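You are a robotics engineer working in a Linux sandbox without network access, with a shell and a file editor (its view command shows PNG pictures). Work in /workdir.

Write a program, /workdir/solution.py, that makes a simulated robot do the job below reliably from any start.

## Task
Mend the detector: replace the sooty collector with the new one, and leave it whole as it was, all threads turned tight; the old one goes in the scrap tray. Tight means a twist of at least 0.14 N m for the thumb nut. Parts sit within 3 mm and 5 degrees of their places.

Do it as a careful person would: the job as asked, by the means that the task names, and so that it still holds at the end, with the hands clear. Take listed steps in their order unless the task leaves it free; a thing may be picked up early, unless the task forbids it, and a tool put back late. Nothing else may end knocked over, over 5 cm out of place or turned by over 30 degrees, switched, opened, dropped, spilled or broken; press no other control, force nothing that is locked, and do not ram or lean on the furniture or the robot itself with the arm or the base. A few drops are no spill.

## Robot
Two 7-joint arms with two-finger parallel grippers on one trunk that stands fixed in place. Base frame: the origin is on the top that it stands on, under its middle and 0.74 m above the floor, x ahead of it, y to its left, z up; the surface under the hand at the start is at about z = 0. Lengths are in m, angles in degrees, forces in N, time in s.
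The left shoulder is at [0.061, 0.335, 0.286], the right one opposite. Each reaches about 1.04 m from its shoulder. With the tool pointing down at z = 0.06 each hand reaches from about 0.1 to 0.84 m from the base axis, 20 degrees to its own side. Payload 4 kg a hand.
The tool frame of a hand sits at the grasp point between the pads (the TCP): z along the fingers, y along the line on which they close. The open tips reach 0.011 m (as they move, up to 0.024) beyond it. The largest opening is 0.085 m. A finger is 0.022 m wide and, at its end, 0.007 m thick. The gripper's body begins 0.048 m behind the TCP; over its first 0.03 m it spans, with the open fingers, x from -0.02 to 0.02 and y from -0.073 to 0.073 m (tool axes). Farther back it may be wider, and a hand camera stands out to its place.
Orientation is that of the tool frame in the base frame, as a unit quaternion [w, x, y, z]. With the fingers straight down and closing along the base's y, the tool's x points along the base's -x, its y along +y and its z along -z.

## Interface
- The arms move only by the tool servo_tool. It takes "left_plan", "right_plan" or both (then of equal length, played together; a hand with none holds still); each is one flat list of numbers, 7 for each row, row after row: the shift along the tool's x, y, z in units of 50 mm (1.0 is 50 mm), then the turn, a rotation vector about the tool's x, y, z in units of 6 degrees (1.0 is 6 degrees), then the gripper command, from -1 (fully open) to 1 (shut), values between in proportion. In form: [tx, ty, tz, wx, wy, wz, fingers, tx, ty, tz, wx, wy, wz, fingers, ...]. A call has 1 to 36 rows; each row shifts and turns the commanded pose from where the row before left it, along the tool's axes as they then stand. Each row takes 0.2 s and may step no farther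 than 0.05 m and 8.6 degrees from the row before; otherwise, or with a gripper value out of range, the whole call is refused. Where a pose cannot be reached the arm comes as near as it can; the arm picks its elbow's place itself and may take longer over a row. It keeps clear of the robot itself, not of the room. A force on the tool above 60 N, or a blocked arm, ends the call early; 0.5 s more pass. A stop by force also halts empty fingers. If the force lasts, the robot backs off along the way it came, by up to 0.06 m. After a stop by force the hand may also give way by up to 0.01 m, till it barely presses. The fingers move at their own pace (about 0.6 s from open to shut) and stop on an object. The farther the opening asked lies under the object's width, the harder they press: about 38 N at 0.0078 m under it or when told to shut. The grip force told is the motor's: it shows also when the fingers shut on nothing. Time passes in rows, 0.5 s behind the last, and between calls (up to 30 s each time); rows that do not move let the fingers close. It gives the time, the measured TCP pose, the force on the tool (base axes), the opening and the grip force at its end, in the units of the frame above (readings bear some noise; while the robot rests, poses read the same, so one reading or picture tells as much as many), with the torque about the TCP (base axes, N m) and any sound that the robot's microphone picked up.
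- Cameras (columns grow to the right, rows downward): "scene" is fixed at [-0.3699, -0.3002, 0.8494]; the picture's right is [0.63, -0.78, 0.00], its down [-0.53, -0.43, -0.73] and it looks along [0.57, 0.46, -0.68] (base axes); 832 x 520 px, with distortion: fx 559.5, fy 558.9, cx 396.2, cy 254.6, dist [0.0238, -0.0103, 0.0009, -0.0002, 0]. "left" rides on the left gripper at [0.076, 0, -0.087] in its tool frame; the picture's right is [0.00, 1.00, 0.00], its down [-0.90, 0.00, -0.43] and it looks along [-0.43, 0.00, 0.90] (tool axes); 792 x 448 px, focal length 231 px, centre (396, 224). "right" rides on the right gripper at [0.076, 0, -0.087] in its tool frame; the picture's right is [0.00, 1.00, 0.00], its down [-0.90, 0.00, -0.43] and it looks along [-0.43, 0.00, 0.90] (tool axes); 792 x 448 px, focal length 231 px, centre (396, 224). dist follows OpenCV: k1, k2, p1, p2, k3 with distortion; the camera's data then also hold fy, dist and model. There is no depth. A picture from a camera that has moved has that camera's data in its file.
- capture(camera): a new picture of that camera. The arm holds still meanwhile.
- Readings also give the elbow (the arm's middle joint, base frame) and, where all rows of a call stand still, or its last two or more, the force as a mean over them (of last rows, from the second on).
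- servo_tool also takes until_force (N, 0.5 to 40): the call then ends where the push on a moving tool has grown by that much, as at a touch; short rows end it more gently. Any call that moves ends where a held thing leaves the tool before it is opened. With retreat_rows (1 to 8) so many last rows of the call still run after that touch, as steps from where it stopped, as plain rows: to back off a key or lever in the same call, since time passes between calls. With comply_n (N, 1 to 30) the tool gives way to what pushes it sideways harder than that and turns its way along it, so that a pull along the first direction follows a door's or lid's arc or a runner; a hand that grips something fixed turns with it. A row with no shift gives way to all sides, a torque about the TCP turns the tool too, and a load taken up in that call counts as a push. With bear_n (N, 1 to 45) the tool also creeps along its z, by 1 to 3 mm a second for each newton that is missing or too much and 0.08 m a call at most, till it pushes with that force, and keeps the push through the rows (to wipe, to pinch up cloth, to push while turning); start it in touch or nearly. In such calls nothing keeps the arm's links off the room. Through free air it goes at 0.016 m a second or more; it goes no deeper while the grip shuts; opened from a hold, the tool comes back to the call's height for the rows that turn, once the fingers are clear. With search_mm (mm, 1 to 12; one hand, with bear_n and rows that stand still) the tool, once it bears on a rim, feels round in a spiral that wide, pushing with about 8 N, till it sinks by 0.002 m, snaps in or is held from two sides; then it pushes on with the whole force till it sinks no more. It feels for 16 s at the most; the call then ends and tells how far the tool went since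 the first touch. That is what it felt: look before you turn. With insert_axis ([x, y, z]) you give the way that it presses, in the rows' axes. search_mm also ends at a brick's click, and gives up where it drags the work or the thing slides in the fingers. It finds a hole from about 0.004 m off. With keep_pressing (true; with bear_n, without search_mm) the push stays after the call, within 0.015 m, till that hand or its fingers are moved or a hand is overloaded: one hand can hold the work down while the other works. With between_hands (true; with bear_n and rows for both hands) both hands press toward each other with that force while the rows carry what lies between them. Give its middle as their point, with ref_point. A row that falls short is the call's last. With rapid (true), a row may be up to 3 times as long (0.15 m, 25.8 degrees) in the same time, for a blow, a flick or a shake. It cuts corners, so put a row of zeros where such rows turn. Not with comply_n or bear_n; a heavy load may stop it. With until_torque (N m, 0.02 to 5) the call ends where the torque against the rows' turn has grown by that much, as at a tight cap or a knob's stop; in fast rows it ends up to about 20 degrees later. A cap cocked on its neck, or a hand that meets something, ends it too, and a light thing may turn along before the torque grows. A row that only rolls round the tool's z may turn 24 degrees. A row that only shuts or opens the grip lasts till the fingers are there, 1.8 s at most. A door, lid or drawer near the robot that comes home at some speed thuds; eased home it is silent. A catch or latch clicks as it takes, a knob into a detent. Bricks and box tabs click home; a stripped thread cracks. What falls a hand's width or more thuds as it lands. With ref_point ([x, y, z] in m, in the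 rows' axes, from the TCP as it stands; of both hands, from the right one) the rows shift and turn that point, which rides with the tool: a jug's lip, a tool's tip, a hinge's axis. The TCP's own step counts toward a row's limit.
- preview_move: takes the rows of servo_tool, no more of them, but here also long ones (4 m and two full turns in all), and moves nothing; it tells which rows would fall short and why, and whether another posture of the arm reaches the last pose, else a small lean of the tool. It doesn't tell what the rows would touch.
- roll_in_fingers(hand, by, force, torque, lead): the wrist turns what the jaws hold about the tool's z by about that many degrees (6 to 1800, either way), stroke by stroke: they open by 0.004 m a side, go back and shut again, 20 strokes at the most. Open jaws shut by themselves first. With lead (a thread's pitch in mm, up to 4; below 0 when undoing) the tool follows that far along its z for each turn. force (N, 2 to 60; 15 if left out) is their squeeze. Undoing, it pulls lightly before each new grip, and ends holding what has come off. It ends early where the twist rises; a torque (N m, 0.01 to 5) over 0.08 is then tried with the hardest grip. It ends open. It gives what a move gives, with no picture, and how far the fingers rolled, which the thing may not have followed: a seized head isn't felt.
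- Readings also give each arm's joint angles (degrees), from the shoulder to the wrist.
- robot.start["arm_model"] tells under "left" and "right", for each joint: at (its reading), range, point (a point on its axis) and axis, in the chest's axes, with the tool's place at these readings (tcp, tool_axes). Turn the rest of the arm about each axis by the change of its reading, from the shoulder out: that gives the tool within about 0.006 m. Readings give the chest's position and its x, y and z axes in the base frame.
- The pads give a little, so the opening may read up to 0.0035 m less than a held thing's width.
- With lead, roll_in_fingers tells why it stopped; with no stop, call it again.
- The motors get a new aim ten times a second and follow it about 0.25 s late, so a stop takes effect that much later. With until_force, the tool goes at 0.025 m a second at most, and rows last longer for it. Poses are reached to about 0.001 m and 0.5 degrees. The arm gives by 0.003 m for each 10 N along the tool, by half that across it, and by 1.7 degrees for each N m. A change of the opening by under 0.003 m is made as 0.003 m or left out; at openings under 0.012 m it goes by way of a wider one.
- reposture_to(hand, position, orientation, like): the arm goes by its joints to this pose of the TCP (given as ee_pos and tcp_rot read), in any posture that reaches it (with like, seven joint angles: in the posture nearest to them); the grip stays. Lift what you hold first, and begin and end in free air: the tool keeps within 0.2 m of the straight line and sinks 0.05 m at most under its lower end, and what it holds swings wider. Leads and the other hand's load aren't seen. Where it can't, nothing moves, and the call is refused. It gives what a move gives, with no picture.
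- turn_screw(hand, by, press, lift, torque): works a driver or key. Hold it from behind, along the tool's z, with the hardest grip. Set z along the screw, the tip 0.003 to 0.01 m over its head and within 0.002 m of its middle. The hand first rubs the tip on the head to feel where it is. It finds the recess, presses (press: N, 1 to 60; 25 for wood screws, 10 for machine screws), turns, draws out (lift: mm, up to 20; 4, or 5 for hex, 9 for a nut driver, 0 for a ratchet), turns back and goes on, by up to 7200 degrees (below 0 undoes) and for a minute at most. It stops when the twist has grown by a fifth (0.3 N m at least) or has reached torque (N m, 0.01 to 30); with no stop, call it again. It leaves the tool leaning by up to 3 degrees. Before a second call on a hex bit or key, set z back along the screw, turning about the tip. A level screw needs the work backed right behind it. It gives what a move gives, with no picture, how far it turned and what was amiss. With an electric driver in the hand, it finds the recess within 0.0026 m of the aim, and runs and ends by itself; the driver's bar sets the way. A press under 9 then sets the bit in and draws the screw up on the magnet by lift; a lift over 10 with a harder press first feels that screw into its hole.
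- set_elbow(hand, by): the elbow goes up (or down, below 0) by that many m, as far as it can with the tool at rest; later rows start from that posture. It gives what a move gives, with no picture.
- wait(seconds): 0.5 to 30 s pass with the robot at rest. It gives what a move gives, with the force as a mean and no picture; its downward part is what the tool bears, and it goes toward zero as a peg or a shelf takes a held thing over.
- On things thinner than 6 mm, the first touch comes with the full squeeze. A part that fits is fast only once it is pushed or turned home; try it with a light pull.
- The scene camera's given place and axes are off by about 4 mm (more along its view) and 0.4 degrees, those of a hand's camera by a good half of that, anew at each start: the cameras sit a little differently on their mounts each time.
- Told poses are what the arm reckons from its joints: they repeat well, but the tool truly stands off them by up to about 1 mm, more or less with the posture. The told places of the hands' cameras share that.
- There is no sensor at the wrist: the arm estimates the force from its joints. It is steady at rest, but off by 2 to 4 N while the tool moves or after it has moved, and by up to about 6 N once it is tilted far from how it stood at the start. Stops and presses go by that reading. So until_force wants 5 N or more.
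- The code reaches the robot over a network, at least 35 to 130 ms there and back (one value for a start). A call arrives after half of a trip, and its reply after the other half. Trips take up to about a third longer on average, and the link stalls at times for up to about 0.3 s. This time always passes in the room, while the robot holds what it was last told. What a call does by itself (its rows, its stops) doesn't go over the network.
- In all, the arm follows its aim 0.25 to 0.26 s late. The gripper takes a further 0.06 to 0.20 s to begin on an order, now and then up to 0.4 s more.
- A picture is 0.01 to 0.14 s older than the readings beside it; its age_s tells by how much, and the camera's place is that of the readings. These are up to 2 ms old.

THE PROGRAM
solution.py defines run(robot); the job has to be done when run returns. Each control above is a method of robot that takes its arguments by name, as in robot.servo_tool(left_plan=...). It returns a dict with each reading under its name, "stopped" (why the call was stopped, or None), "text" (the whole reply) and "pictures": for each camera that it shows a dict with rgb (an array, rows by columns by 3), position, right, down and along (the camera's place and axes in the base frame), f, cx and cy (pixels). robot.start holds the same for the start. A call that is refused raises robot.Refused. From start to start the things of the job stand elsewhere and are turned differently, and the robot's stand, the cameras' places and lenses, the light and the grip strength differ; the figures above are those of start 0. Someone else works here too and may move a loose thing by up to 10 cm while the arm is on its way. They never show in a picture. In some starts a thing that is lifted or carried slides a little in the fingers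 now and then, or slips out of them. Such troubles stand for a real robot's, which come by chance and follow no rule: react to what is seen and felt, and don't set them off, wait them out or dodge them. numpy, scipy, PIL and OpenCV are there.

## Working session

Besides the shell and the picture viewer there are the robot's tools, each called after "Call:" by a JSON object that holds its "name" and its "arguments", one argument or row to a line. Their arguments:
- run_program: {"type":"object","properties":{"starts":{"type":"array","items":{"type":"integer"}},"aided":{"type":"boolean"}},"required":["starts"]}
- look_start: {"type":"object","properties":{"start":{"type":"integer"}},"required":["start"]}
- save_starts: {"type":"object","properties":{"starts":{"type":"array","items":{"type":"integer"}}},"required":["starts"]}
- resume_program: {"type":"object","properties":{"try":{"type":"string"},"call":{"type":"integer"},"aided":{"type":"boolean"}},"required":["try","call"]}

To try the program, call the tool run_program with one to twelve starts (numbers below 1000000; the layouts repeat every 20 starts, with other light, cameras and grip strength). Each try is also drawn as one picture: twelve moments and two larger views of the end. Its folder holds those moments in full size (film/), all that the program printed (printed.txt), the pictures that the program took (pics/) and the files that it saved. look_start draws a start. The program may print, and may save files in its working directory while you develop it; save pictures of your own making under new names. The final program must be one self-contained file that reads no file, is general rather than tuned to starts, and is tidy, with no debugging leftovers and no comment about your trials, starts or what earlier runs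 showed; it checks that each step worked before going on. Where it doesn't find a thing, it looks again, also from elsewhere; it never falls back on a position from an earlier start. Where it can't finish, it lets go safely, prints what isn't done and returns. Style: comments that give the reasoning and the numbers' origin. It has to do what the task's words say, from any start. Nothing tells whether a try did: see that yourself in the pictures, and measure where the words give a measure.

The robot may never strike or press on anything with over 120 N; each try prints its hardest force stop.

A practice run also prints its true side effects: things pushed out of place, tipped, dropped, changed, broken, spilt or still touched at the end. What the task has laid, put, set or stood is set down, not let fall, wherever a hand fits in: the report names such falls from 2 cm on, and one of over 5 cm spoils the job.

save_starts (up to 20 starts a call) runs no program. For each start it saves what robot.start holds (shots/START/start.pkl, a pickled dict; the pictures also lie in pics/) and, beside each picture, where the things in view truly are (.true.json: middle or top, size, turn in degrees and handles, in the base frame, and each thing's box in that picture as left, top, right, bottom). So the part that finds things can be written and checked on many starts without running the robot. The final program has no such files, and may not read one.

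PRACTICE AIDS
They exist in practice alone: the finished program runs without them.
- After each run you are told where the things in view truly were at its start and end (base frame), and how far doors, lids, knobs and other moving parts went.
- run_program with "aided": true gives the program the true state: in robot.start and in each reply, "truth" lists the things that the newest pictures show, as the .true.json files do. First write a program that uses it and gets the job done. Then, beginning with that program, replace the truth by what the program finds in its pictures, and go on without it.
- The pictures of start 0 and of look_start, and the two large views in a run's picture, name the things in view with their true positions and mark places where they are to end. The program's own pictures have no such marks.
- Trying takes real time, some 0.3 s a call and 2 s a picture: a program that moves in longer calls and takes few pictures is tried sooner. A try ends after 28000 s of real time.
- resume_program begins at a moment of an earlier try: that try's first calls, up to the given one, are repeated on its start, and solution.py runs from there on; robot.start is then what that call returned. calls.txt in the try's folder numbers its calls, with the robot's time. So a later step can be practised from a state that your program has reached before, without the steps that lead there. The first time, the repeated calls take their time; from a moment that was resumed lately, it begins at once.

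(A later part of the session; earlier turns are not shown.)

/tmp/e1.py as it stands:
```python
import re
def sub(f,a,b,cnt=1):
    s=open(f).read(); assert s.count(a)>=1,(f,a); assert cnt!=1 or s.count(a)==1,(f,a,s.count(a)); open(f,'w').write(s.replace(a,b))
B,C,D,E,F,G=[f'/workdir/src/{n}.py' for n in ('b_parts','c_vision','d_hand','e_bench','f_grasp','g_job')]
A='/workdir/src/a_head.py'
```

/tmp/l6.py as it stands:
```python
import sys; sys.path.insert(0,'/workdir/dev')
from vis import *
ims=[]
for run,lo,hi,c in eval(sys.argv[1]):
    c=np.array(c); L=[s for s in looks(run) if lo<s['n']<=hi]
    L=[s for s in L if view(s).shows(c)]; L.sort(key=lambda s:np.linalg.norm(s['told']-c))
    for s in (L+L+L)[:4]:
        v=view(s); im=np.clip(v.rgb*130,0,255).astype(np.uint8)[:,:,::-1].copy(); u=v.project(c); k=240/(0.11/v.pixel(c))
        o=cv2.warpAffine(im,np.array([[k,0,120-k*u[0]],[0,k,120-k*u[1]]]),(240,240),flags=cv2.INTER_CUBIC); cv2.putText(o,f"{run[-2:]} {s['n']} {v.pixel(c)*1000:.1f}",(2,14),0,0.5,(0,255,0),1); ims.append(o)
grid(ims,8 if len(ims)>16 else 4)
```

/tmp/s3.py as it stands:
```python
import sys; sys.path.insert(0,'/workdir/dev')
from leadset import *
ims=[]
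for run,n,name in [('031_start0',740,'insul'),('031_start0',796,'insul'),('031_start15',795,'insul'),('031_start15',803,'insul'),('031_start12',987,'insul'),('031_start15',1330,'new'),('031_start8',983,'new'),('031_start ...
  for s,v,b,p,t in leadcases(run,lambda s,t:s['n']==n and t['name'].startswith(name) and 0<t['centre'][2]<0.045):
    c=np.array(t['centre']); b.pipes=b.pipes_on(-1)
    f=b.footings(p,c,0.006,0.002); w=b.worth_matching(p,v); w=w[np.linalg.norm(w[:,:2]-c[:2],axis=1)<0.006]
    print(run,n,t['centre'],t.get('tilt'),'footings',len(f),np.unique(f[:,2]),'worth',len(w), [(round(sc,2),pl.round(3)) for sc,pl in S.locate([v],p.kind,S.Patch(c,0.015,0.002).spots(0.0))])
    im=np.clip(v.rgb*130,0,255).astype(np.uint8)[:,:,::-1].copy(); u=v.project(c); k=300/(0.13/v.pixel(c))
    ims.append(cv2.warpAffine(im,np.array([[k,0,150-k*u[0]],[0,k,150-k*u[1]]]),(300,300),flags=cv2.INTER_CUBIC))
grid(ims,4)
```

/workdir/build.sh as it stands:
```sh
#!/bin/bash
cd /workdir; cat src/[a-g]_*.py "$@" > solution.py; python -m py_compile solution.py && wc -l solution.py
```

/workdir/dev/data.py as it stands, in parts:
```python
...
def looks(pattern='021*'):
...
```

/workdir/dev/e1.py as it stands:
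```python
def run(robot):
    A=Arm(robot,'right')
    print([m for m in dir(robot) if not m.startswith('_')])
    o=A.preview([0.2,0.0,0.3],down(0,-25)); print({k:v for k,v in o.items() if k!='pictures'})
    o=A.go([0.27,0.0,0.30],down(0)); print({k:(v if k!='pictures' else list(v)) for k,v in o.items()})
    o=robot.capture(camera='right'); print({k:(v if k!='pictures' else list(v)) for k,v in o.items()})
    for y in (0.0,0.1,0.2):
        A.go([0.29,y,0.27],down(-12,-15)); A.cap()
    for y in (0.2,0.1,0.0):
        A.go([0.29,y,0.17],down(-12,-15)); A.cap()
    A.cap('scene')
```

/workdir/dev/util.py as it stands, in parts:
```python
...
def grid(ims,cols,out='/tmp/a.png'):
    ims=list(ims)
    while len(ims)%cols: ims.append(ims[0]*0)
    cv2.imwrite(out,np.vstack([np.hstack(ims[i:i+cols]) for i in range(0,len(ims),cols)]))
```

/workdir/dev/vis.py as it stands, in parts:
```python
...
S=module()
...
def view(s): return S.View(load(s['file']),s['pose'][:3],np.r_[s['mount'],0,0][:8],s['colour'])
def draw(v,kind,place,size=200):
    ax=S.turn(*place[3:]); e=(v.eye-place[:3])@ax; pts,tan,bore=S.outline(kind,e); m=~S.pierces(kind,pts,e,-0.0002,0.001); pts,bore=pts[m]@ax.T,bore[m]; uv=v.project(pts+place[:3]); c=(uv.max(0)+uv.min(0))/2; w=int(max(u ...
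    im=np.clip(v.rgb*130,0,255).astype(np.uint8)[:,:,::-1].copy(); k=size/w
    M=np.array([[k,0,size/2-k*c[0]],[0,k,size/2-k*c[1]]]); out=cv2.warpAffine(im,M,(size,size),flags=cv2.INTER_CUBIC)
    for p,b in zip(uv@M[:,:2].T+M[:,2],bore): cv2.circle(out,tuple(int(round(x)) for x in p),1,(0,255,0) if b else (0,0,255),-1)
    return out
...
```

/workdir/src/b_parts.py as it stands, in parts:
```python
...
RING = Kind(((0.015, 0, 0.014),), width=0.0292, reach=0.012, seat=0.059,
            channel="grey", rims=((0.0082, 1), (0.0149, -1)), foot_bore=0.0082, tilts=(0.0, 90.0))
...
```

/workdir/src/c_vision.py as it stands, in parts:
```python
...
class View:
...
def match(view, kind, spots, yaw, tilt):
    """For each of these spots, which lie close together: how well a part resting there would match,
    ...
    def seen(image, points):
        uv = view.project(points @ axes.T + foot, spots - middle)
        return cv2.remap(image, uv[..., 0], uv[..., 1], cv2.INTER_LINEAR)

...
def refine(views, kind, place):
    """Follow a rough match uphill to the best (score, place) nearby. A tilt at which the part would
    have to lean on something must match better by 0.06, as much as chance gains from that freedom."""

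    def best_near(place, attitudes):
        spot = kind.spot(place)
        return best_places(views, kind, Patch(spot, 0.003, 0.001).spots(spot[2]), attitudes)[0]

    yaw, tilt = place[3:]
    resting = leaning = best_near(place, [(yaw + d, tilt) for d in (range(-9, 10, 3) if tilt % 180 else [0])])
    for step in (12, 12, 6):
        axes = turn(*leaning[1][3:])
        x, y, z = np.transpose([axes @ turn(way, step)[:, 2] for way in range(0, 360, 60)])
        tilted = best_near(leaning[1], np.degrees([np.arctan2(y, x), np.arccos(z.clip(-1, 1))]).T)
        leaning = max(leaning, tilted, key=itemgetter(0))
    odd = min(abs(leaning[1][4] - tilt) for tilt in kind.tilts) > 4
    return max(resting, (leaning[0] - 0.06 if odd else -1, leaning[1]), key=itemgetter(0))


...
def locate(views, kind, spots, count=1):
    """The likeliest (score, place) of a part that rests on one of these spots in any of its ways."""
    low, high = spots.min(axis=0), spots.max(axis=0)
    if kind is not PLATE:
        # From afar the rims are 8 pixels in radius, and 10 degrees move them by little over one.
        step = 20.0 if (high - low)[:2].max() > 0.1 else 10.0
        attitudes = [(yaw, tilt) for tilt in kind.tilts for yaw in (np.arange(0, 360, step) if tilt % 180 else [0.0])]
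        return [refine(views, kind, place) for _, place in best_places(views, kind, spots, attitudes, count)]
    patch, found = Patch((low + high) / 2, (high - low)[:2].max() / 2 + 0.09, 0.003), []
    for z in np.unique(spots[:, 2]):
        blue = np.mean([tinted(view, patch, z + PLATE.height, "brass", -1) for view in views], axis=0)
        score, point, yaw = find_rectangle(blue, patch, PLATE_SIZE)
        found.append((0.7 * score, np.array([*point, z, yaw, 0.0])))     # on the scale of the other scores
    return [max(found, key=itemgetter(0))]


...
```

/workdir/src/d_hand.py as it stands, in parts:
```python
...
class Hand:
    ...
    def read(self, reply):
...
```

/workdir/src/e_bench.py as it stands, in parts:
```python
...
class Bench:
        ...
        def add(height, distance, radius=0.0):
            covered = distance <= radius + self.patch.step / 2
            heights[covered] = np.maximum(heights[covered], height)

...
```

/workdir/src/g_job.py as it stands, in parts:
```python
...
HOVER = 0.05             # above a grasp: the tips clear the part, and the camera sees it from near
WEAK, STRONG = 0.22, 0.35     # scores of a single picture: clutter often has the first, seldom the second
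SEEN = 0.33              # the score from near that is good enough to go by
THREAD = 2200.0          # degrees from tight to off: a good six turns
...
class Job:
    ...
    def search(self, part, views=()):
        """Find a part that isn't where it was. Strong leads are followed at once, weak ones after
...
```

View /tmp/a.png

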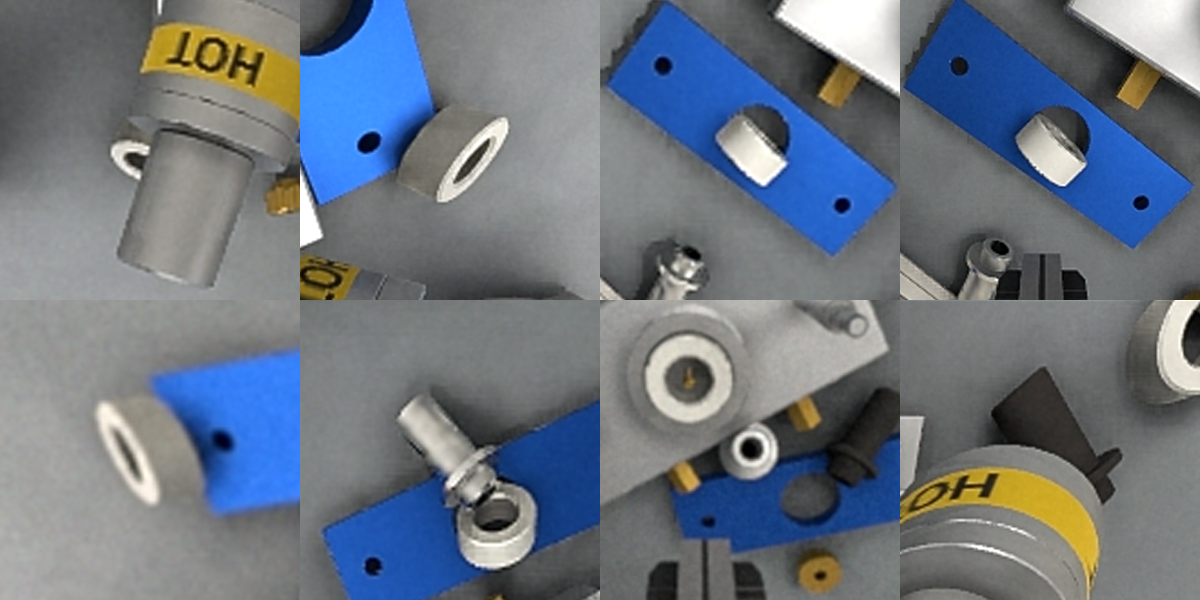

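```bash
cd /workdir && cat > /tmp/e2.py <<'E'
exec(open('/tmp/e1.py').read())
sub(C,'''    odd = min(abs(leaning[1][4] - tilt) for tilt in kind.tilts) > 4
    return max(resting, (leaning[0] - 0.06 if odd else -1, leaning[1]), key=itemgetter(0))''',
'''    odd = min(abs(leaning[1][4] - tilt) for tilt in kind.tilts) > 4
    resting = (resting[0] - 0.06 * (tilt not in kind.tilts), resting[1])
    return max(resting, (leaning[0] - 0.06 if odd else -1, leaning[1]), key=itemgetter(0))''')
sub(C,'''        attitudes = [(yaw, tilt) for tilt in kind.tilts for yaw in (np.arange(0, 360, step) if tilt % 180 else [0.0])]
''','''        tilts = kind.tilts + ((33.0,) if kind is RING else ())      # the ring with one edge on the plate
        attitudes = [(yaw, tilt) for tilt in tilts for yaw in (np.arange(0, 360, step) if tilt % 180 else [0.0])]
''')
sub(G,'''WEAK, STRONG = 0.22, 0.35     # scores of a single picture: clutter often has the first, seldom the second
SEEN = 0.33 ''','''WEAK, STRONG = 0.26, 0.42     # scores of a single picture: clutter often has the first, seldom the second
SEEN = 0.34 ''')
E
python /tmp/e2.py; python /tmp/s3.py | cut -c1-200 | head -5; cat dev/mock.py | head -80
```

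```text
031_start0 740 [0.055, 0.205, 0.013] 31 footings 61 [0.   0.01] worth 33 [(0.22, array([5.70e-02, 2.02e-01, 8.00e-03, 1.27e+02, 3.30e+01]))]
031_start0 796 [0.055, 0.205, 0.013] 31 footings 61 [0.   0.01] worth 36 [(0.34, array([5.80e-02, 2.01e-01, 8.00e-03, 1.30e+02, 3.30e+01]))]
031_start15 795 [0.122, 0.088, 0.015] 90 footings 98 [0.   0.01] worth 54 [(0.26, array([1.24e-01, 9.00e-02, 8.00e-03, 1.90e+02, 3.30e+01]))]
031_start15 803 [0.122, 0.088, 0.015] 90 footings 98 [0.   0.01] worth 56 [(0.38, array([1.29e-01, 8.60e-02, 1.50e-02, 1.67e+02, 9.00e+01]))]
031_start12 987 [0.214, 0.248, 0.014] 35 footings 53 [0.   0.01] worth 29 [(0.49, array([2.14e-01, 2.43e-01, 8.00e-03, 9.70e+01, 3.30e+01]))]
# planning-only mock: real survey pictures, ideal sensing afterwards
import sys,pickle,glob,time,traceback; sys.path.insert(0,'/workdir/dev')
from util import *
import importlib.util
src=''.join(open(f).read() for f in sorted(glob.glob('/workdir/src/[a-g]_*.py')))
open('/tmp/sol_mock.py','w').write(src)
spec=importlib.util.spec_from_file_location('sol_mock','/tmp/sol_mock.py'); S=importlib.util.module_from_spec(spec); sys.modules['sol_mock']=S; spec.loader.exec_module(S)
from scipy.spatial.transform import Rotation as Rot
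class Arm:
    def __init__(s,m,chest):
        s.at=np.radians(m['at']); s.P=np.array(m['point'])+chest; s.A=np.array(m['axis']); s.A/=np.linalg.norm(s.A,axis=1)[:,None]
        s.t=np.array(m['tcp'])+chest; s.R=Rot.from_matrix(np.array(m['tool_axes']).T).as_matrix(); s.lim=np.radians(m['range']); s.q=s.at.copy()
    def fk(s,q):
        R=np.eye(3); t=np.zeros(3); P=[];A=[]
        for i in range(7):
            P.append(R@s.P[i]+t); A.append(R@s.A[i])
            r=Rot.from_rotvec(s.A[i]*(q[i]-s.at[i])).as_matrix(); t=R@(s.P[i]-r@s.P[i])+t; R=R@r
        return R@s.t+t,R@s.R,np.array(P),np.array(A)
    def ik(s,q,p,R):
        q=q.copy(); q[2]*=0.7; free=[0,1,3,4,5,6]
        for it in range(25):
            t,r,P,A=s.fk(q); e=np.r_[p-t,0.3*Rot.from_matrix(R@r.T).as_rotvec()]
            if np.linalg.norm(e)<3e-4: break
            J=np.vstack([np.cross(A,t-P).T,0.3*A.T])[:,free]
            dq=J.T@np.linalg.solve(J@J.T+1e-5*np.eye(6),e); dq*=min(1,0.3/max(abs(dq).max(),1e-9))
            q[free]+=dq; q=np.clip(q,s.lim[:,0],s.lim[:,1])
        return q,np.linalg.norm(e)<2e-3
class Robot:
    class Refused(Exception): pass
    def __init__(s,n,P):
        s.start=pickle.load(open(f'/workdir/shots/{n}/start.pkl','rb')); s.P=P; s.k=0; s.st={k:v for k,v in s.start.items()}
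        s.arm={d:Arm(s.start['arm_model'][d],np.array(s.start['chest position'])) for d in('left','right')}
        s.pose={d:(np.array(s.start[d+'_ee_pos']),Rot.from_quat(np.roll(s.start[d+'_tcp_rot'],-1)).as_matrix()) for d in('left','right')}
        s.width=0.02; s.previews=0; s.bad=0; s.rows=0
    def _run(s,kw,commit):
        d='left' if 'left_plan' in kw else 'right'; rows=np.array(kw[d+'_plan']).reshape(-1,7); p,R=s.pose[d]; q=s.arm[d].q; ok=True
        if len(rows)>36: raise s.Refused('rows')
        for r in rows:
            if commit:
                assert np.linalg.norm(r[:3])<=1.0001,r
                assert np.linalg.norm(r[3:6])<=8.6/6 or (np.abs(r[[0,1,2,3,4]]).max()<1e-9 and abs(r[5])<=4.0001),r
            p=p+R@r[:3]*0.05; R=R@Rot.from_rotvec(r[3:6]*6,degrees=True).as_matrix()
            if np.abs(r[:6]).max()>0: q,good=s.arm[d].ik(q,p,R); ok&=good
            if not ok and not commit: s.why=(p.round(3).tolist(),np.degrees(q).round().tolist()); break
        if commit:
            s.rows+=len(rows)+2.5
            if not ok: print('   !! fell short',p.round(3),np.degrees(q).round())
            s.pose[d]=(p,R); s.arm[d].q=q
            s.st.update({d+'_ee_pos':list(p),d+'_tcp_rot':list(np.roll(Rot.from_matrix(R).as_quat(),1)),d+'_joint angles':list(np.degrees(q)),d+'_opening':s.width if rows[-1,6]==1 else (1-rows[-1,6])*0.0425})
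        return ok
    def servo_tool(s,**kw): s._run(kw,True); return dict(s.st,stopped=None,text='')
    def reposture_to(s,**kw): return dict(s.st,stopped=None,text='')
    def wait(s,seconds): return dict(s.st,stopped=None,text='')
    def preview_move(s,**kw):
        ok=s._run(kw,False); s.previews+=1; s.bad+=not ok; (print('      pv',s.why) if V and not ok else None); return {'text':'ok' if ok else 'would fall short'}
    def capture(s,camera):
        p=s.P[s.k] if s.k<len(s.P) else s.P[0]; s.k+=1; return {'pictures':{camera:p}}
def survey_pics(n):
    for run in sorted(glob.glob(f'/workdir/runs/*_start{n}'),reverse=True):
        k=int(os.path.basename(run)[:3])
        if k>=18 and k not in (25,26,27):
            P=pics(os.path.basename(run))
            if len(P)>=5: return P[:5]
        if k==16: P=pics(os.path.basename(run)); return [P[0]]+P[-4:]
def make(n,verbose=True):
    P=survey_pics(n)
    if P is None: return None,None
    r=Robot(n,P); job=S.Job(r)
    def sight(part,views,spots,*a):
        if part.name=='new collector' and not part.seated and not job.load and not hasattr(job,'done'):
            if S.apart(part.place,NEW[n])>0.015: print('   wrong lead',part.place.round(3)); return False
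            part.place=np.array([*NEW[n],0,0,0.]); job.done=1
        return True
    job.sight=sight
    return r,job
def play(n,verbose=True,alter=None):
    r,job=make(n)
    if job is None: return
    saved=S.fit,S.vanished; t0=time.time()
    ap=job.approach
```

```bash
cd /workdir && ./build.sh dev/shim.py && (timeout 560 python dev/mock.py 0 5 6 7 > /tmp/m0.txt 2>&1 & timeout 560 python dev/mock.py 9 12 18 19 > /tmp/m1.txt 2>&1; wait); cut -c1-200 /tmp/m0.txt /tmp/m1.txt | tail -40
```

```text
1820 solution.py
0 OK sim 289s previews 39 bad 0 cpu 58 [('first t', 0.05, 0.14), ('second ', 0.24, 0.24), ('clamp p', 0.23, 0.32), ('chimney', 0.24, 0.14), ('insulat', 0.21, -0.02), ('sooty c', 0.12, -0.16)]
5 OK sim 310s previews 76 bad 26 cpu 66 [('first t', 0.27, 0.09), ('second ', 0.21, 0.22), ('clamp p', 0.29, 0.22), ('chimney', 0.03, 0.11), ('insulat', 0.24, 0.04), ('sooty c', 0.18, -0.06), ('new co
6 OK sim 334s previews 41 bad 0 cpu 59 [('first t', 0.05, 0.17), ('second ', 0.03, 0.09), ('clamp p', 0.32, -0.31), ('chimney', 0.16, -0.05), ('insulat', 0.0, 0.2), ('sooty c', 0.12, -0.16), ('new col
7 OK sim 305s previews 39 bad 0 cpu 57 [('first t', 0.05, 0.14), ('second ', 0.23, 0.27), ('clamp p', 0.18, -0.04), ('chimney', 0.18, 0.32), ('insulat', 0.0, 0.17), ('sooty c', 0.12, -0.16)]
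9 OK sim 293s previews 39 bad 0 cpu 60 [('first t', 0.05, 0.14), ('second ', 0.27, 0.14), ('clamp p', 0.24, 0.27), ('chimney', 0.26, 0.06), ('insulat', 0.23, -0.04), ('sooty c', 0.12, -0.16)]
12 OK sim 319s previews 41 bad 0 cpu 64 [('first t', 0.05, 0.14), ('second ', 0.27, 0.14), ('clamp p', 0.24, 0.25), ('chimney', 0.26, 0.06), ('insulat', 0.0, 0.19), ('sooty c', 0.17, -0.06), ('new col
18 OK sim 311s previews 41 bad 0 cpu 61 [('first t', 0.24, 0.24), ('second ', 0.03, 0.17), ('clamp p', 0.23, -0.0), ('chimney', 0.24, 0.12), ('insulat', 0.19, 0.28), ('sooty c', 0.11, -0.14), ('new co
19 OK sim 292s previews 39 bad 0 cpu 58 [('first t', 0.16, -0.13), ('second ', 0.15, -0.05), ('clamp p', 0.21, -0.02), ('chimney', 0.21, -0.2), ('insulat', 0.18, -0.26), ('sooty c', 0.08, 0.16)]
```

Call:
{"name": "run_program", "arguments": {
  "starts": [105,106,107,108,109,111,112,113],
  "aided": true
}}

```text
start 105: the program ran to its end; ended at 1113 s after 633 calls; force stops 0; side effects: none; picture: runs/032_start105/film.png
truly, at the start (base frame, m): new collector middle [0.056, -0.145, 0.022], turned 26.0 degrees; detector chimney middle [0.138, 0.085, 0.083], turned -90.0 degrees; clamp plate middle [0.138, 0.085, 0.085], turned -90.0 degrees; thumb nut middle [0.138, 0.135, 0.097], turned -90.0 degrees; thumb nut middle [0.138, 0.035, 0.097], turned -90.0 degrees; scrap tray top [0.184, -0.058, 0.004], turned -179.0 degrees; leaflet middle [0.456, 0.03, 0.133], turned -100.0 degrees; scrap tray middle [0.184, -0.058, 0.013], turned -179.0 degrees
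truly, at the end (base frame, m): detector chimney middle [0.138, 0.086, 0.083], turned -91.0 degrees; clamp plate middle [0.139, 0.086, 0.085], turned 90.0 degrees; thumb nut middle [0.138, 0.135, 0.097], turned -65.0 degrees; thumb nut middle [0.138, 0.035, 0.097], turned 54.0 degrees; sooty collector middle [0.183, -0.058, 0.026], turned -120.0 degrees; scrap tray top [0.184, -0.058, 0.004], turned -179.0 degrees; scrap tray middle [0.184, -0.058, 0.013], turned -179.0 degrees; leaflet middle [0.456, 0.03, 0.133], turned -100.0 degrees
The collector is replaced, both nuts are tight and the old collector is in the tray.

start 106: the program ran to its end; ended at 1185 s after 658 calls; force stops 0; side effects: none; picture: runs/032_start106/film.png
truly, at the start (base frame, m): new collector middle [0.091, -0.031, 0.022], turned -75.0 degrees; detector chimney middle [0.138, 0.135, 0.083], turned -90.0 degrees; clamp plate middle [0.138, 0.135, 0.085], turned -90.0 degrees; thumb nut middle [0.138, 0.185, 0.097], turned -90.0 degrees; thumb nut middle [0.138, 0.085, 0.097], turned -90.0 degrees; scrap tray top [0.118, -0.165, 0.004], turned -90.0 degrees; leaflet middle [0.304, 0.086, 0.133], turned -86.0 degrees
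truly, at the end (base frame, m): detector chimney middle [0.138, 0.135, 0.083], turned -150.0 degrees; clamp plate middle [0.139, 0.136, 0.085], turned -90.0 degrees; thumb nut middle [0.138, 0.185, 0.097], turned -140.0 degrees; thumb nut middle [0.138, 0.085, 0.097], turned -62.0 degrees; sooty collector middle [0.12, -0.14, 0.026], turned -89.0 degrees; scrap tray top [0.118, -0.165, 0.004], turned -90.0 degrees; scrap tray middle [0.118, -0.165, 0.013], turned -90.0 degrees; leaflet middle [0.304, 0.086, 0.133], turned -86.0 degrees
The collector is replaced, both nuts are tight and the old collector is in the tray.

start 107: the program ran to its end; ended at 1148 s after 636 calls; force stops 0; side effects: none; picture: runs/032_start107/film.png
truly, at the start (base frame, m): new collector middle [0.017, 0.235, 0.022], turned -124.0 degrees; detector chimney middle [0.138, 0.135, 0.083], turned -90.0 degrees; clamp plate middle [0.138, 0.135, 0.085], turned -90.0 degrees; thumb nut middle [0.138, 0.185, 0.097], turned -90.0 degrees; thumb nut middle [0.138, 0.085, 0.097], turned -90.0 degrees; scrap tray top [0.118, -0.165, 0.004], turned -90.0 degrees; leaflet middle [0.372, 0.019, 0.133], turned -84.0 degrees; scrap tray middle [0.118, -0.165, 0.013], turned -90.0 degrees
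truly, at the end (base frame, m): detector chimney middle [0.138, 0.135, 0.083], turned -90.0 degrees; clamp plate middle [0.138, 0.135, 0.085], turned -91.0 degrees; thumb nut middle [0.138, 0.185, 0.097], turned 37.0 degrees; thumb nut middle [0.138, 0.085, 0.097], turned 89.0 degrees; sooty collector middle [0.118, -0.136, 0.026], turned 60.0 degrees; scrap tray top [0.118, -0.165, 0.004], turned -90.0 degrees; scrap tray middle [0.118, -0.165, 0.013], turned -90.0 degrees; leaflet middle [0.372, 0.019, 0.133], turned -84.0 degrees
The collector is replaced, both nuts are tight and the old collector is in the tray.

start 108: the program ran to its end; ended at 982 s after 569 calls; force stops 0; side effects: none; picture: runs/032_start108/film.png
truly, at the start (base frame, m): new collector middle [0.231, 0.239, 0.022], turned 154.0 degrees; detector chimney middle [0.138, 0.135, 0.083], turned -90.0 degrees; clamp plate middle [0.138, 0.135, 0.085], turned -90.0 degrees; thumb nut middle [0.138, 0.085, 0.097], turned -90.0 degrees; scrap tray top [0.118, -0.165, 0.004], turned -90.0 degrees; leaflet middle [0.442, 0.056, 0.133], turned -105.0 degrees; scrap tray middle [0.118, -0.165, 0.013], turned -90.0 degrees
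truly, at the end (base frame, m): new collector middle [0.138, 0.135, 0.07], turned 153.0 degrees; detector chimney middle [0.138, 0.135, 0.083], turned -90.0 degrees; clamp plate middle [0.139, 0.135, 0.085], turned -90.0 degrees; thumb nut middle [0.138, 0.185, 0.097], turned -41.0 degrees; thumb nut middle [0.138, 0.085, 0.097], turned -47.0 degrees; sooty collector middle [0.118, -0.136, 0.026], turned 61.0 degrees; scrap tray top [0.118, -0.165, 0.004], turned -90.0 degrees; scrap tray middle [0.118, -0.165, 0.013], turned -90.0 degrees; leaflet middle [0.442, 0.056, 0.133], turned -105.0 degrees
The collector is replaced, both nuts are tight and the old collector is in the tray.

start 109: the program ran to its end; ended at 1021 s after 580 calls; force stops 0; side effects: none; picture: runs/032_start109/film.png
truly, at the start (base frame, m): new collector middle [0.145, 0.011, 0.022], turned 163.0 degrees; detector chimney middle [0.138, 0.135, 0.083], turned -90.0 degrees; clamp plate middle [0.138, 0.135, 0.085], turned -90.0 degrees; thumb nut middle [0.138, 0.185, 0.097], turned -90.0 degrees; thumb nut middle [0.138, 0.085, 0.097], turned -90.0 degrees; scrap tray top [0.118, -0.165, 0.004], turned -90.0 degrees; leaflet middle [0.45, 0.164, 0.133], turned -81.0 degrees
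truly, at the end (base frame, m): detector chimney middle [0.138, 0.135, 0.083], turned -90.0 degrees; clamp plate middle [0.138, 0.134, 0.085], turned -90.0 degrees; thumb nut middle [0.138, 0.185, 0.097], turned -62.0 degrees; thumb nut middle [0.138, 0.085, 0.097], turned -49.0 degrees; sooty collector middle [0.117, -0.137, 0.026], turned 151.0 degrees; scrap tray top [0.118, -0.165, 0.004], turned -90.0 degrees; scrap tray middle [0.118, -0.165, 0.013], turned -90.0 degrees; leaflet middle [0.45, 0.164, 0.133], turned -81.0 degrees
The collector is replaced, both nuts are tight and the old collector is in the tray.

start 111: the program ran to its end; ended at 1394 s after 821 calls; force stops 0; side effects: none; picture: runs/032_start111/film.png
truly, at the start (base frame, m): new collector middle [0.271, 0.095, 0.022], turned -38.0 degrees; detector chimney middle [0.138, 0.135, 0.083], turned -90.0 degrees; clamp plate middle [0.138, 0.135, 0.085], turned -90.0 degrees; thumb nut middle [0.138, 0.185, 0.097], turned -90.0 degrees; thumb nut middle [0.138, 0.085, 0.097], turned -90.0 degrees; scrap tray top [0.118, -0.165, 0.004], turned -90.0 degrees; leaflet middle [0.455, 0.137, 0.133], turned -94.0 degrees; scrap tray middle [0.118, -0.165, 0.013], turned -90.0 degrees
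truly, at the end (base frame, m): new collector middle [0.139, 0.135, 0.07], turned -39.0 degrees; detector chimney middle [0.138, 0.135, 0.083], turned -90.0 degrees; clamp plate middle [0.138, 0.136, 0.085], turned -91.0 degrees; thumb nut middle [0.138, 0.185, 0.097], turned -69.0 degrees; thumb nut middle [0.138, 0.085, 0.097], turned -121.0 degrees; sooty collector middle [0.119, -0.162, 0.026], turned 60.0 degrees; scrap tray top [0.118, -0.165, 0.004], turned -90.0 degrees; scrap tray middle [0.118, -0.165, 0.013], turned -90.0 degrees
The collector is replaced, both nuts are tight and the old collector is in the tray.

start 112: the program ran to its end; ended at 1438 s after 834 calls; force stops 0; side effects: none; picture: runs/032_start112/film.png
truly, at the start (base frame, m): new collector middle [0.066, 0.241, 0.022], turned -53.0 degrees; detector chimney middle [0.138, 0.135, 0.083], turned -90.0 degrees; clamp plate middle [0.138, 0.135, 0.085], turned -90.0 degrees; thumb nut middle [0.138, 0.185, 0.097], turned -90.0 degrees; thumb nut middle [0.138, 0.085, 0.097], turned -90.0 degrees; scrap tray top [0.174, -0.056, 0.004], turned 145.0 degrees; leaflet middle [0.464, 0.118, 0.133], turned -101.0 degrees; scrap tray middle [0.174, -0.056, 0.013], turned 145.0 degrees
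truly, at the end (base frame, m): insulator ring middle [0.138, 0.135, 0.049], turned -77.0 degrees; new collector middle [0.142, 0.126, 0.078], turned -34.0 degrees; insulator ring middle [0.339, -0.244, 0.007], turned -128.0 degrees; detector chimney middle [0.227, 0.268, 0.033], turned -120.0 degrees; clamp plate middle [0.289, 0.188, 0.005], turned -120.0 degrees; thumb nut middle [0.242, 0.06, 0.007], turned -4.0 degrees; thumb nut middle [0.05, 0.156, 0.007], turned 18.0 degrees; sooty collector middle [0.173, -0.057, 0.026], turned -121.0 degrees; scrap tray top [0.174, -0.056, 0.004], turned 145.0 degrees; scrap tray middle [0.174, -0.056, 0.013], turned 145.0 degrees; leaflet middle [0.464, 0.118, 0.133], turned -101.0 degrees
Stopped while fitting the insulator ring: could not keep hold of the insulator ring.
Not done: fitting the insulator ring; fitting the chimney; fitting the clamp plate; screwing on the first nut; screwing on the second nut; tightening the first nut; checking the scrap tray.

start 113: the program ran to its end; ended at 971 s after 564 calls; force stops 0; side effects: none; picture: runs/032_start113/film.png
truly, at the start (base frame, m): new collector middle [0.084, 0.199, 0.022], turned 22.0 degrees; detector chimney middle [0.138, 0.085, 0.083], turned -90.0 degrees; clamp plate middle [0.138, 0.085, 0.085], turned -90.0 degrees; thumb nut middle [0.138, 0.135, 0.097], turned -90.0 degrees; thumb nut middle [0.138, 0.035, 0.097], turned -90.0 degrees; scrap tray top [0.137, -0.103, 0.004], turned 73.0 degrees; leaflet middle [0.445, 0.186, 0.133], turned -84.0 degrees; scrap tray middle [0.137, -0.103, 0.013], turned 73.0 degrees
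truly, at the end (base frame, m): detector chimney middle [0.138, 0.085, 0.083], turned -90.0 degrees; clamp plate middle [0.138, 0.085, 0.085], turned -90.0 degrees; thumb nut middle [0.138, 0.135, 0.097], turned -30.0 degrees; thumb nut middle [0.138, 0.035, 0.097], turned -20.0 degrees; sooty collector middle [0.143, -0.079, 0.026], turned -105.0 degrees; scrap tray top [0.137, -0.103, 0.004], turned 73.0 degrees; scrap tray middle [0.137, -0.103, 0.013], turned 73.0 degrees; leaflet middle [0.445, 0.186, 0.133], turned -84.0 degrees
The collector is replaced, both nuts are tight and the old collector is in the tray.
```

```bash
cd /workdir && cat dev/lg.sh; grep -n "STEP\|! " runs/032_start112/log.txt | head -60
```

```text
#!/bin/bash
# lg.sh run from-pattern [n]
sed -n "/$2/,\$p" /workdir/runs/$1/log.txt | grep -v "= locate -> list\|> take\|twist -\|feel 0.1.. -> True 1[12]\|> sweep\|preview\|reply.*torque grew" | sed 's/stopped in row \([0-9]*\).*pose is n/STOP/' | cut -c1-${W:-165} | head -${3:-60}
1:0 t=0 STEP finding the parts
37:29 t=62 STEP taking off the first nut
76:100 t=195 STEP taking off the second nut
115:170 t=330 STEP taking off the clamp plate
128:185 t=356 STEP taking off the chimney
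141:200 t=383 STEP taking off the insulator ring
154:215 t=407 STEP scrapping the sooty collector
176:236 t=441 STEP fitting the new collector
223:279 t=503 STEP fitting the insulator ring
787:832 t=1430 ! carry Failure could not keep hold of the insulator ring
```

```bash
cd /workdir && for s in 105 106 107 108 109 111 113; do echo == $s; grep -c "" runs/032_start$s/log.txt; grep "! \|> search" runs/032_start$s/log.txt | cut -c1-140; done
```

```text
== 105
495
21 t=34 > search new collector (V V V V V)
249 t=473     ! reach_for Lost 
249 t=473   ! take Lost 
249 t=473   > search new collector
387 t=683     ! approach Lost 
387 t=683   ! fit_on Lost 
387 t=683   > search first thumb nut
== 106
504
21 t=32 > search new collector (V V V V V)
386 t=675     ! approach Lost 
386 t=675   ! fit_on Lost 
386 t=675   > search first thumb nut
== 107
490
21 t=33 > search new collector (V V V V V)
244 t=463     > search first thumb nut
268 t=496     > search first thumb nut
== 108
422
21 t=32 > search new collector (V V V V V)
== 109
428
21 t=33 > search new collector (V V V V V)
== 111
677
21 t=33 > search new collector (V V V V V)
== 113
420
21 t=34 > search new collector (V V V V V)
```

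```bash
cd /workdir && dev/lg.sh 032_start112 "STEP fitting the new" 100
```

```text
236 t=441 STEP fitting the new collector
          T new c[0.066, 0.241, 0.022]y-53.0t0 insul[0.305, 0.076, 0.007]y-134.0t0 detec[0.227, 0.268, 0.033]y-120.0t0 clamp[0.289, 0.188, 0.005]y-120.0t0 thumb[0.24
236 t=441 > carry new collector f
242 t=446     = approach -> O(4.9 [0.0669 0.2391 0.0408 105.0 -12.0] t0 g33) 
244 t=447     = locate -> ((0.675 [0.0673 0.2405 -0.0000 0.0 0.0])) 
244 t=447     = fit -> ([0.0667 0.2412 -0.0000 0.0 0.0] 0.979) 
244 t=447     = sight -> True new collector [0.0667 0.2412 -0.0000 0.0 0.0] 
          T new c[0.066, 0.241, 0.022]y-53.0t0 
246 t=452     = feel 0.041 -> False 40.700 
248 t=453     = fit -> ([0.0667 0.2408 0.0005 0.0 0.0] 0.990) 
248 t=453     = reach_for -> (O(4.9 [0.0673 0.2389 0.0408 105.0 -12.0] t0 g33) True) new collector [0.0667 0.2408 0.0005 0.0 0.0] 
250 t=455     = grip -> None 16.100 [0.0067 0.0000 0.0398] -11.892 0.000 False 
251 t=457     = feel 0.075 -> False 75.300 
251 t=457   > fit_on [0.1381 0.1353 0.0480] list49
251 t=457   < fit_on -> False 
251 t=457   > park 0.000
253 t=467     = approach -> O(0.6 [0.0340 0.0937 0.0403 -90.0 -11.9] t0 g34) 
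254 t=470     = feel 0.025 -> True 40.800 
256 t=472     = set_down [0.0340 0.0937 0.0403 -90.0 -11.9] -> None [0.0347 0.0944 0.0908 -90.2 -11.8] 
259 t=475     = approach -> O(0.7 [0.0342 0.0925 0.0390 -90.2 0.0] t0 g33) 
261 t=476     = locate -> ((0.636 [0.0342 0.0925 0.0000 0.0 0.0])) 
261 t=476     = fit -> ([0.0342 0.0924 -0.0000 -195.2 0.0] 1.000) 
261 t=476     = sight -> True new collector [0.0342 0.0924 -0.0000 -195.2 0.0] 
          T new c[0.034, 0.092, 0.022]y111.0t0 
263 t=481     = feel 0.039 -> False 39.000 
265 t=482     = fit -> ([0.0343 0.0926 0.0004 -195.2 0.0] 1.000) 
265 t=482     = reach_for -> (O(0.7 [0.0342 0.0924 0.0390 -90.2 0.0] t0 g33) True) new collector [0.0343 0.0926 0.0004 -195.2 0.0] 
267 t=484     = grip -> None 16.100 [-0.0002 0.0000 0.0389] -0.081 0.000 True 
268 t=486     = feel 0.073 -> False 73.700 
268 t=486   > fit_on [0.1381 0.1353 0.0480] list49
270 t=495     = approach -> O(0.0 [0.1382 0.1350 0.0989 105.0 -0.1] t0 g33) 
272 t=496     = fit -> ([0.1393 0.1356 0.0923 -0.0 0.0] 1.000) 
272 t=496     stray mm 0.322 K0.0152 0.029
272 t=496     = load_stray 0.029 -> 0.000 [0.1390 0.1357 0.0923 -0.0 -0.1] 
          T new c[0.139, 0.136, 0.114]y-53.0t0 
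275 t=500     = feel 0.082 7.000 -> True 87.300 
277 t=501     = fit -> ([0.1379 0.1356 0.0484 -0.0 0.0] 1.000) 
277 t=501     stray mm 0.227 K0.0152 0
277 t=501     = load_stray 0 -> 0.000 [0.1379 0.1354 0.0484 -0.0 0.2] 
          T new c[0.138, 0.136, 0.07]y-53.0t0 
277 t=501   < fit_on -> True 
279 t=503 STEP fitting the insulator ring
          T insul[0.138, 0.135, 0.049]y-91.0t0 new c[0.138, 0.135, 0.07]y-53.0t0 insul[0.305, 0.076, 0.007]y-134.0t0 detec[0.227, 0.268, 0.033]y-120.0t0 clamp[0.289,
279 t=503 > carry insulator ring f
282 t=510     = approach -> O(0.0 [0.3056 0.0765 0.0260 0.1 0.0] t0 g47) 
284 t=511     = locate -> ((0.676 [0.3056 0.0765 0.0000 0.0 0.0])) 
284 t=511     = fit -> ([0.3051 0.0767 -0.0000 0.1 0.0] 0.969) 
284 t=511     = sight -> True insulator ring [0.3051 0.0767 -0.0000 0.1 0.0] 
          T insul[0.305, 0.076, 0.007]y-134.0t0 
286 t=516     = feel 0.026 -> False 25.800 
288 t=516     = fit -> ([0.3051 0.0767 -0.0000 0.1 0.0] 0.938) 
288 t=516     = reach_for -> (O(0.0 [0.3051 0.0767 0.0260 0.1 0.0] t0 g47) True) insulator ring [0.3051 0.0767 -0.0000 0.1 0.0] 
290 t=519     = grip -> None 29.700 [0.0002 0.0000 0.0260] -0.229 0.000 True 
291 t=520     = feel 0.043 -> False 42.600 
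291 t=520   > fit_on [0.1381 0.1353 0.0590] list49
293 t=526     = approach -> O(0.0 [0.1382 0.1353 0.1220 45.2 -0.2] t0 g47) 
295 t=527     = fit -> ([0.1383 0.1346 0.1126 45.0 0.0] 0.679) 
295 t=527     stray mm 0.300 K0.0292 0.012
295 t=527     = load_stray 0.012 -> 0.000 [0.1386 0.1347 0.1126 45.0 -0.1] 
          T insul[0.138, 0.135, 0.049]y-91.0t0 insul[0.139, 0.135, 0.119]y-88.0t0 
298 t=533     = feel 0.080 7.000 -> True 84.500 
300 t=534     = fit -> ([0.1341 0.1311 0.0585 45.0 0.0] 0.332) 
300 t=534     stray mm 5.927 K0.0292 0
300 t=534     = load_stray 0 -> 0.006 [0.1382 0.1354 0.0585 45.0 -0.1] 
          T insul[0.138, 0.135, 0.049]y-91.0t0 insul[0.138, 0.136, 0.066]y-88.0t0 
301 t=537     = feel 0.138 -> False 138.900 
304 t=539     = fit -> ([0.1373 0.1347 0.1120 45.0 0.0] 0.663) 
304 t=539     stray mm 0.480 K0.0292 0.012
304 t=539     = load_stray 0.012 -> 0.000 [0.1378 0.1346 0.1120 45.0 -0.1] 
          T insul[0.138, 0.135, 0.049]y-91.0t0 insul[0.138, 0.135, 0.119]y-88.0t0 
307 t=545     = feel 0.080 7.000 -> True 84.700 
309 t=546     = fit -> ([0.1342 0.1315 0.0587 45.1 0.0] 0.319) 
309 t=546     stray mm 6.111 K0.0292 0
309 t=546     = load_stray 0 -> 0.006 [0.1384 0.1360 0.0587 45.1 -0.0] 
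          T insul[0.138, 0.135, 0.049]y-91.0t0 insul[0.138, 0.136, 0.066]y-88.0t0 
310 t=549     = feel 0.138 -> False 137.600 
313 t=551     = fit -> ([0.1379 0.1351 0.1113 45.1 0.0] 0.665) 
313 t=551     stray mm 0.275 K0.0292 0.012
313 t=551     = load_stray 0.012 -> 0.000 [0.1382 0.1352 0.1113 45.1 -0.0] 
          T insul[0.138, 0.135, 0.049]y-91.0t0 insul[0.138, 0.135, 0.118]y-88.0t0 
316 t=557     = feel 0.080 7.000 -> True 84.800 
318 t=558     = fit -> ([0.1340 0.1317 0.0588 45.1 0.0] 0.270) 
318 t=558     stray mm 6.077 K0.0292 0
318 t=558     = load_stray 0 -> 0.006 [0.1383 0.1361 0.0588 45.1 -0.0] 
          T insul[0.138, 0.135, 0.049]y-91.0t0 insul[0.138, 0.136, 0.066]y-88.0t0 
319 t=561     = feel 0.138 -> False 137.800 
320 t=562   < fit_on -> False 
320 t=562   > park 0.000
322 t=568     = approach -> O(1.7 [0.2741 -0.0040 0.0260 30.0 -0.2] t0 g48) 
323 t=570     = feel 0.011 -> True 26.000 
325 t=573     = set_down [0.2741 -0.0040 0.0260 30.0 -0.2] -> None [0.2744 -0.0034 0.0762 30.1 -0.3] 
328 t=576     = approach -> O(0.0 [0.2743 -0.0041 0.0260 30.1 0.0] t0 g47) 
330 t=577     = locate -> ((0.713 [0.2743 -0.0041 0.0000 0.0 0.0])) 
330 t=577     = fit -> ([0.2745 -0.0040 -0.0000 30.1 0.0] 0.969) 
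330 t=577     = sight -> True insulator ring [0.2745 -0.0040 -0.0000 30.1 0.0] 
          T insul[0.138, 0.135, 0.049]y-91.0t0 insul[0.275, -0.004, 0.007]y-103.0t0 
332 t=581     = feel 0.026 -> False 26.400 
334 t=582     = fit -> ([0.2746 -0.0038 -0.0008 30.1 0.0] 0.859) 
334 t=582     = reach_for -> (O(0.0 [0.2745 -0.0040 0.0260 30.1 0.0] t0 g47) True) insulator ring [0.2746 -0.0038 -0.0008 30.1 0.0] 
336 t=584     = grip -> None 29.700 [-0.0002 0.0000 0.0272] -0.140 0.000 True 
```

```bash
cd /workdir && grep -h "stray mm" runs/032_start*/log.txt | awk '{k=$(NF-1)" "$NF; v=$(NF-2); n[k]++; if(v>1.2) b[k]++; s[k]=s[k]" "v} END{for(k in n) print k,n[k],b[k]+0}' | sort; for s in 105 106 107 108 109 111 112 113; do echo -n "$s: "; grep "stray mm" runs/032_start$s/log.txt | awk '$(NF-2)>1.2{printf "%s:%s/%s ",$1,$(NF-2),$(NF-1)}'| cut -c1-250; echo; done; python /tmp/l6.py "[('032_start112',299,300,(0.138,0.135,0.073)),('032_start112',294,295,(0.138,0.135,0.126))]"
```

```text
K0.0152 0 8 0
K0.0152 0.029 9 1
K0.0216 0 14 1
K0.0216 0.002 21 0
K0.0216 0.011 14 0
K0.028 0 7 0
K0.028 0.032 7 0
K0.0292 0 45 40
K0.0292 0.012 55 1
K0.042 0 7 0
K0.042 0.009 7 0
105: 
106: 272:17.252/K0.0152 

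107: 
108: 
109: 
111: 280:9.622/K0.0292 289:9.523/K0.0292 298:15.173/K0.0292 326:14.453/K0.0292 335:11.728/K0.0292 344:6.563/K0.0292 371:14.643/K0.0292 380:12.432/K0.0292 389:11.386/K0.0292 416:14.775/K0.0292 425:12.497/K0.0292 434:12.735/K0.0292 461:14.441/K0.0292 470:12

112: 300:5.927/K0.0292 309:6.111/K0.0292 318:6.077/K0.0292 346:5.516/K0.0292 355:5.731/K0.0292 364:5.909/K0.0292 393:5.675/K0.0292 402:5.602/K0.0292 411:5.762/K0.0292 439:5.910/K0.0292 448:5.712/K0.0292 459:6.012/K0.0292 487:5.832/K0.0292 496:5.989/K0.029

113: 282:1.494/K0.0292 
Traceback (most recent call last):
  File "/tmp/l6.py", line 10, in <module>
    grid(ims,8 if len(ims)>16 else 4)
    ~~~~^^^^^^^^^^^^^^^^^^^^^^^^^^^^^
  File "/workdir/dev/util.py", line 14, in grid
    cv2.imwrite(out,np.vstack([np.hstack(ims[i:i+cols]) for i in range(0,len(ims),cols)]))
                    ~~~~~~~~~^^^^^^^^^^^^^^^^^^^^^^^^^^^^^^^^^^^^^^^^^^^^^^^^^^^^^^^^^^^^
ValueError: need at least one array to concatenate
```

View /tmp/a.png

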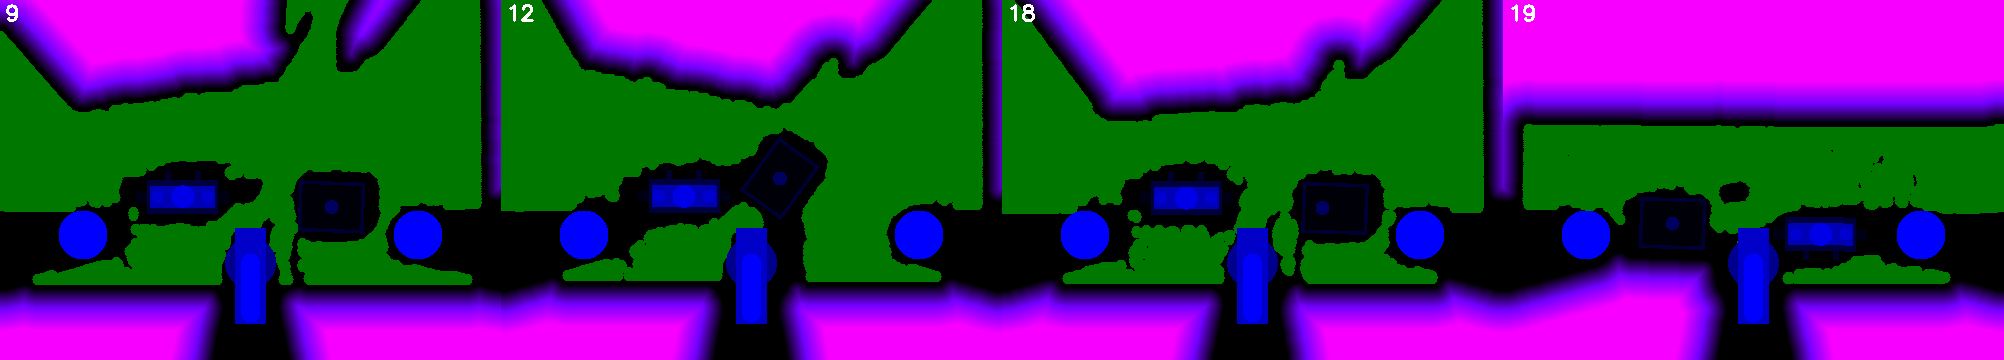

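```bash
cd /workdir && cat > dev/strays.py <<'E'
"""all in-hand checks of the logged runs: (look, kind, believed, lowest, true offset)"""
import sys,re; sys.path.insert(0,'/workdir/dev')
from vis import *
K={'0.0152':S.COLLECTOR,'0.0216':S.NUT,'0.028':S.CHIMNEY,'0.0292':S.RING,'0.042':S.PLATE}
NAME={'0.0152':'new','0.0216':'thumb','0.028':'detec','0.0292':'insul','0.042':'clamp'}
def stray_cases(pattern):
    for f in sorted(glob.glob(f'/workdir/runs/{pattern}/log.txt')):
        run=f.split('/')[-2]; T=open(f).read().split('\n'); L=None
        for i,l in enumerate(T):
            m=re.match(r'(\d+) t=\d+ +stray mm (\S+) K(\S+) (\S+)',l)
            if not m or 'load_stray' not in T[i+1]: continue
            L=L or {s['n']:s for s in looks(run)}; s=L[int(m[1])]
            pl=np.array(re.search(r'\[(.*)\]',T[i+1])[1].split(),float); k=K[m[3]]
            ts=[np.array(t['centre'])-[0,0,k.height/2] for t in s['truth'] or [] if t['name'].startswith(NAME[m[3]]) and 'centre' in t]
            off=min((t-pl[:3] for t in ts),key=np.linalg.norm,default=None)
            yield s,k,pl,float(m[4]),off,float(m[2])
E
cat > /tmp/s4.py <<'E'
import sys; sys.path.insert(0,'/workdir/dev')
from strays import *
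ims=[]; seen=set()
for s,k,pl,low,off,was in stray_cases('032*'):
    if k is S.RING and low==0 and (s['run'] not in seen) or was>1.2 and (k is not S.RING or low):
        if k is S.RING and low==0: seen.add(s['run'])
        v=view(s); o=draw(v,k.lid,pl,300); cv2.putText(o,f"{s['run'][-3:]} {s['n']} {was:.1f}",(2,14),0,0.5,(0,255,0),1); ims.append(o); print(s['run'],s['n'],low,was,off.round(4))
grid(ims,6)
E
python /tmp/s4.py
```

```text
032_start105 324 0.0 0.808 [-0.0001  0.0005  0.001 ]
032_start106 272 0.029 17.252 [-0.0002  0.0001 -0.0244]
032_start106 322 0.0 0.755 [ 0.0004  0.0001 -0.0001]
032_start107 354 0.0 1.033 [-0.0004 -0.0003  0.001 ]
032_start108 279 0.0 0.407 [0.0001 0.0006 0.0011]
032_start109 282 0.0 0.612 [-0.0008 -0.0005  0.0015]
032_start111 280 0.0 9.622 [ 0.0006 -0.0007  0.0017]
032_start111 573 0.0 1.517 [0.0009 0.     0.0012]
032_start112 300 0.0 5.927 [-0.0002  0.0006  0.0005]
032_start112 715 0.012 1.224 [-0.0004 -0.0003  0.0008]
032_start113 282 0.0 1.494 [-0.0007 -0.0006  0.001 ]
```

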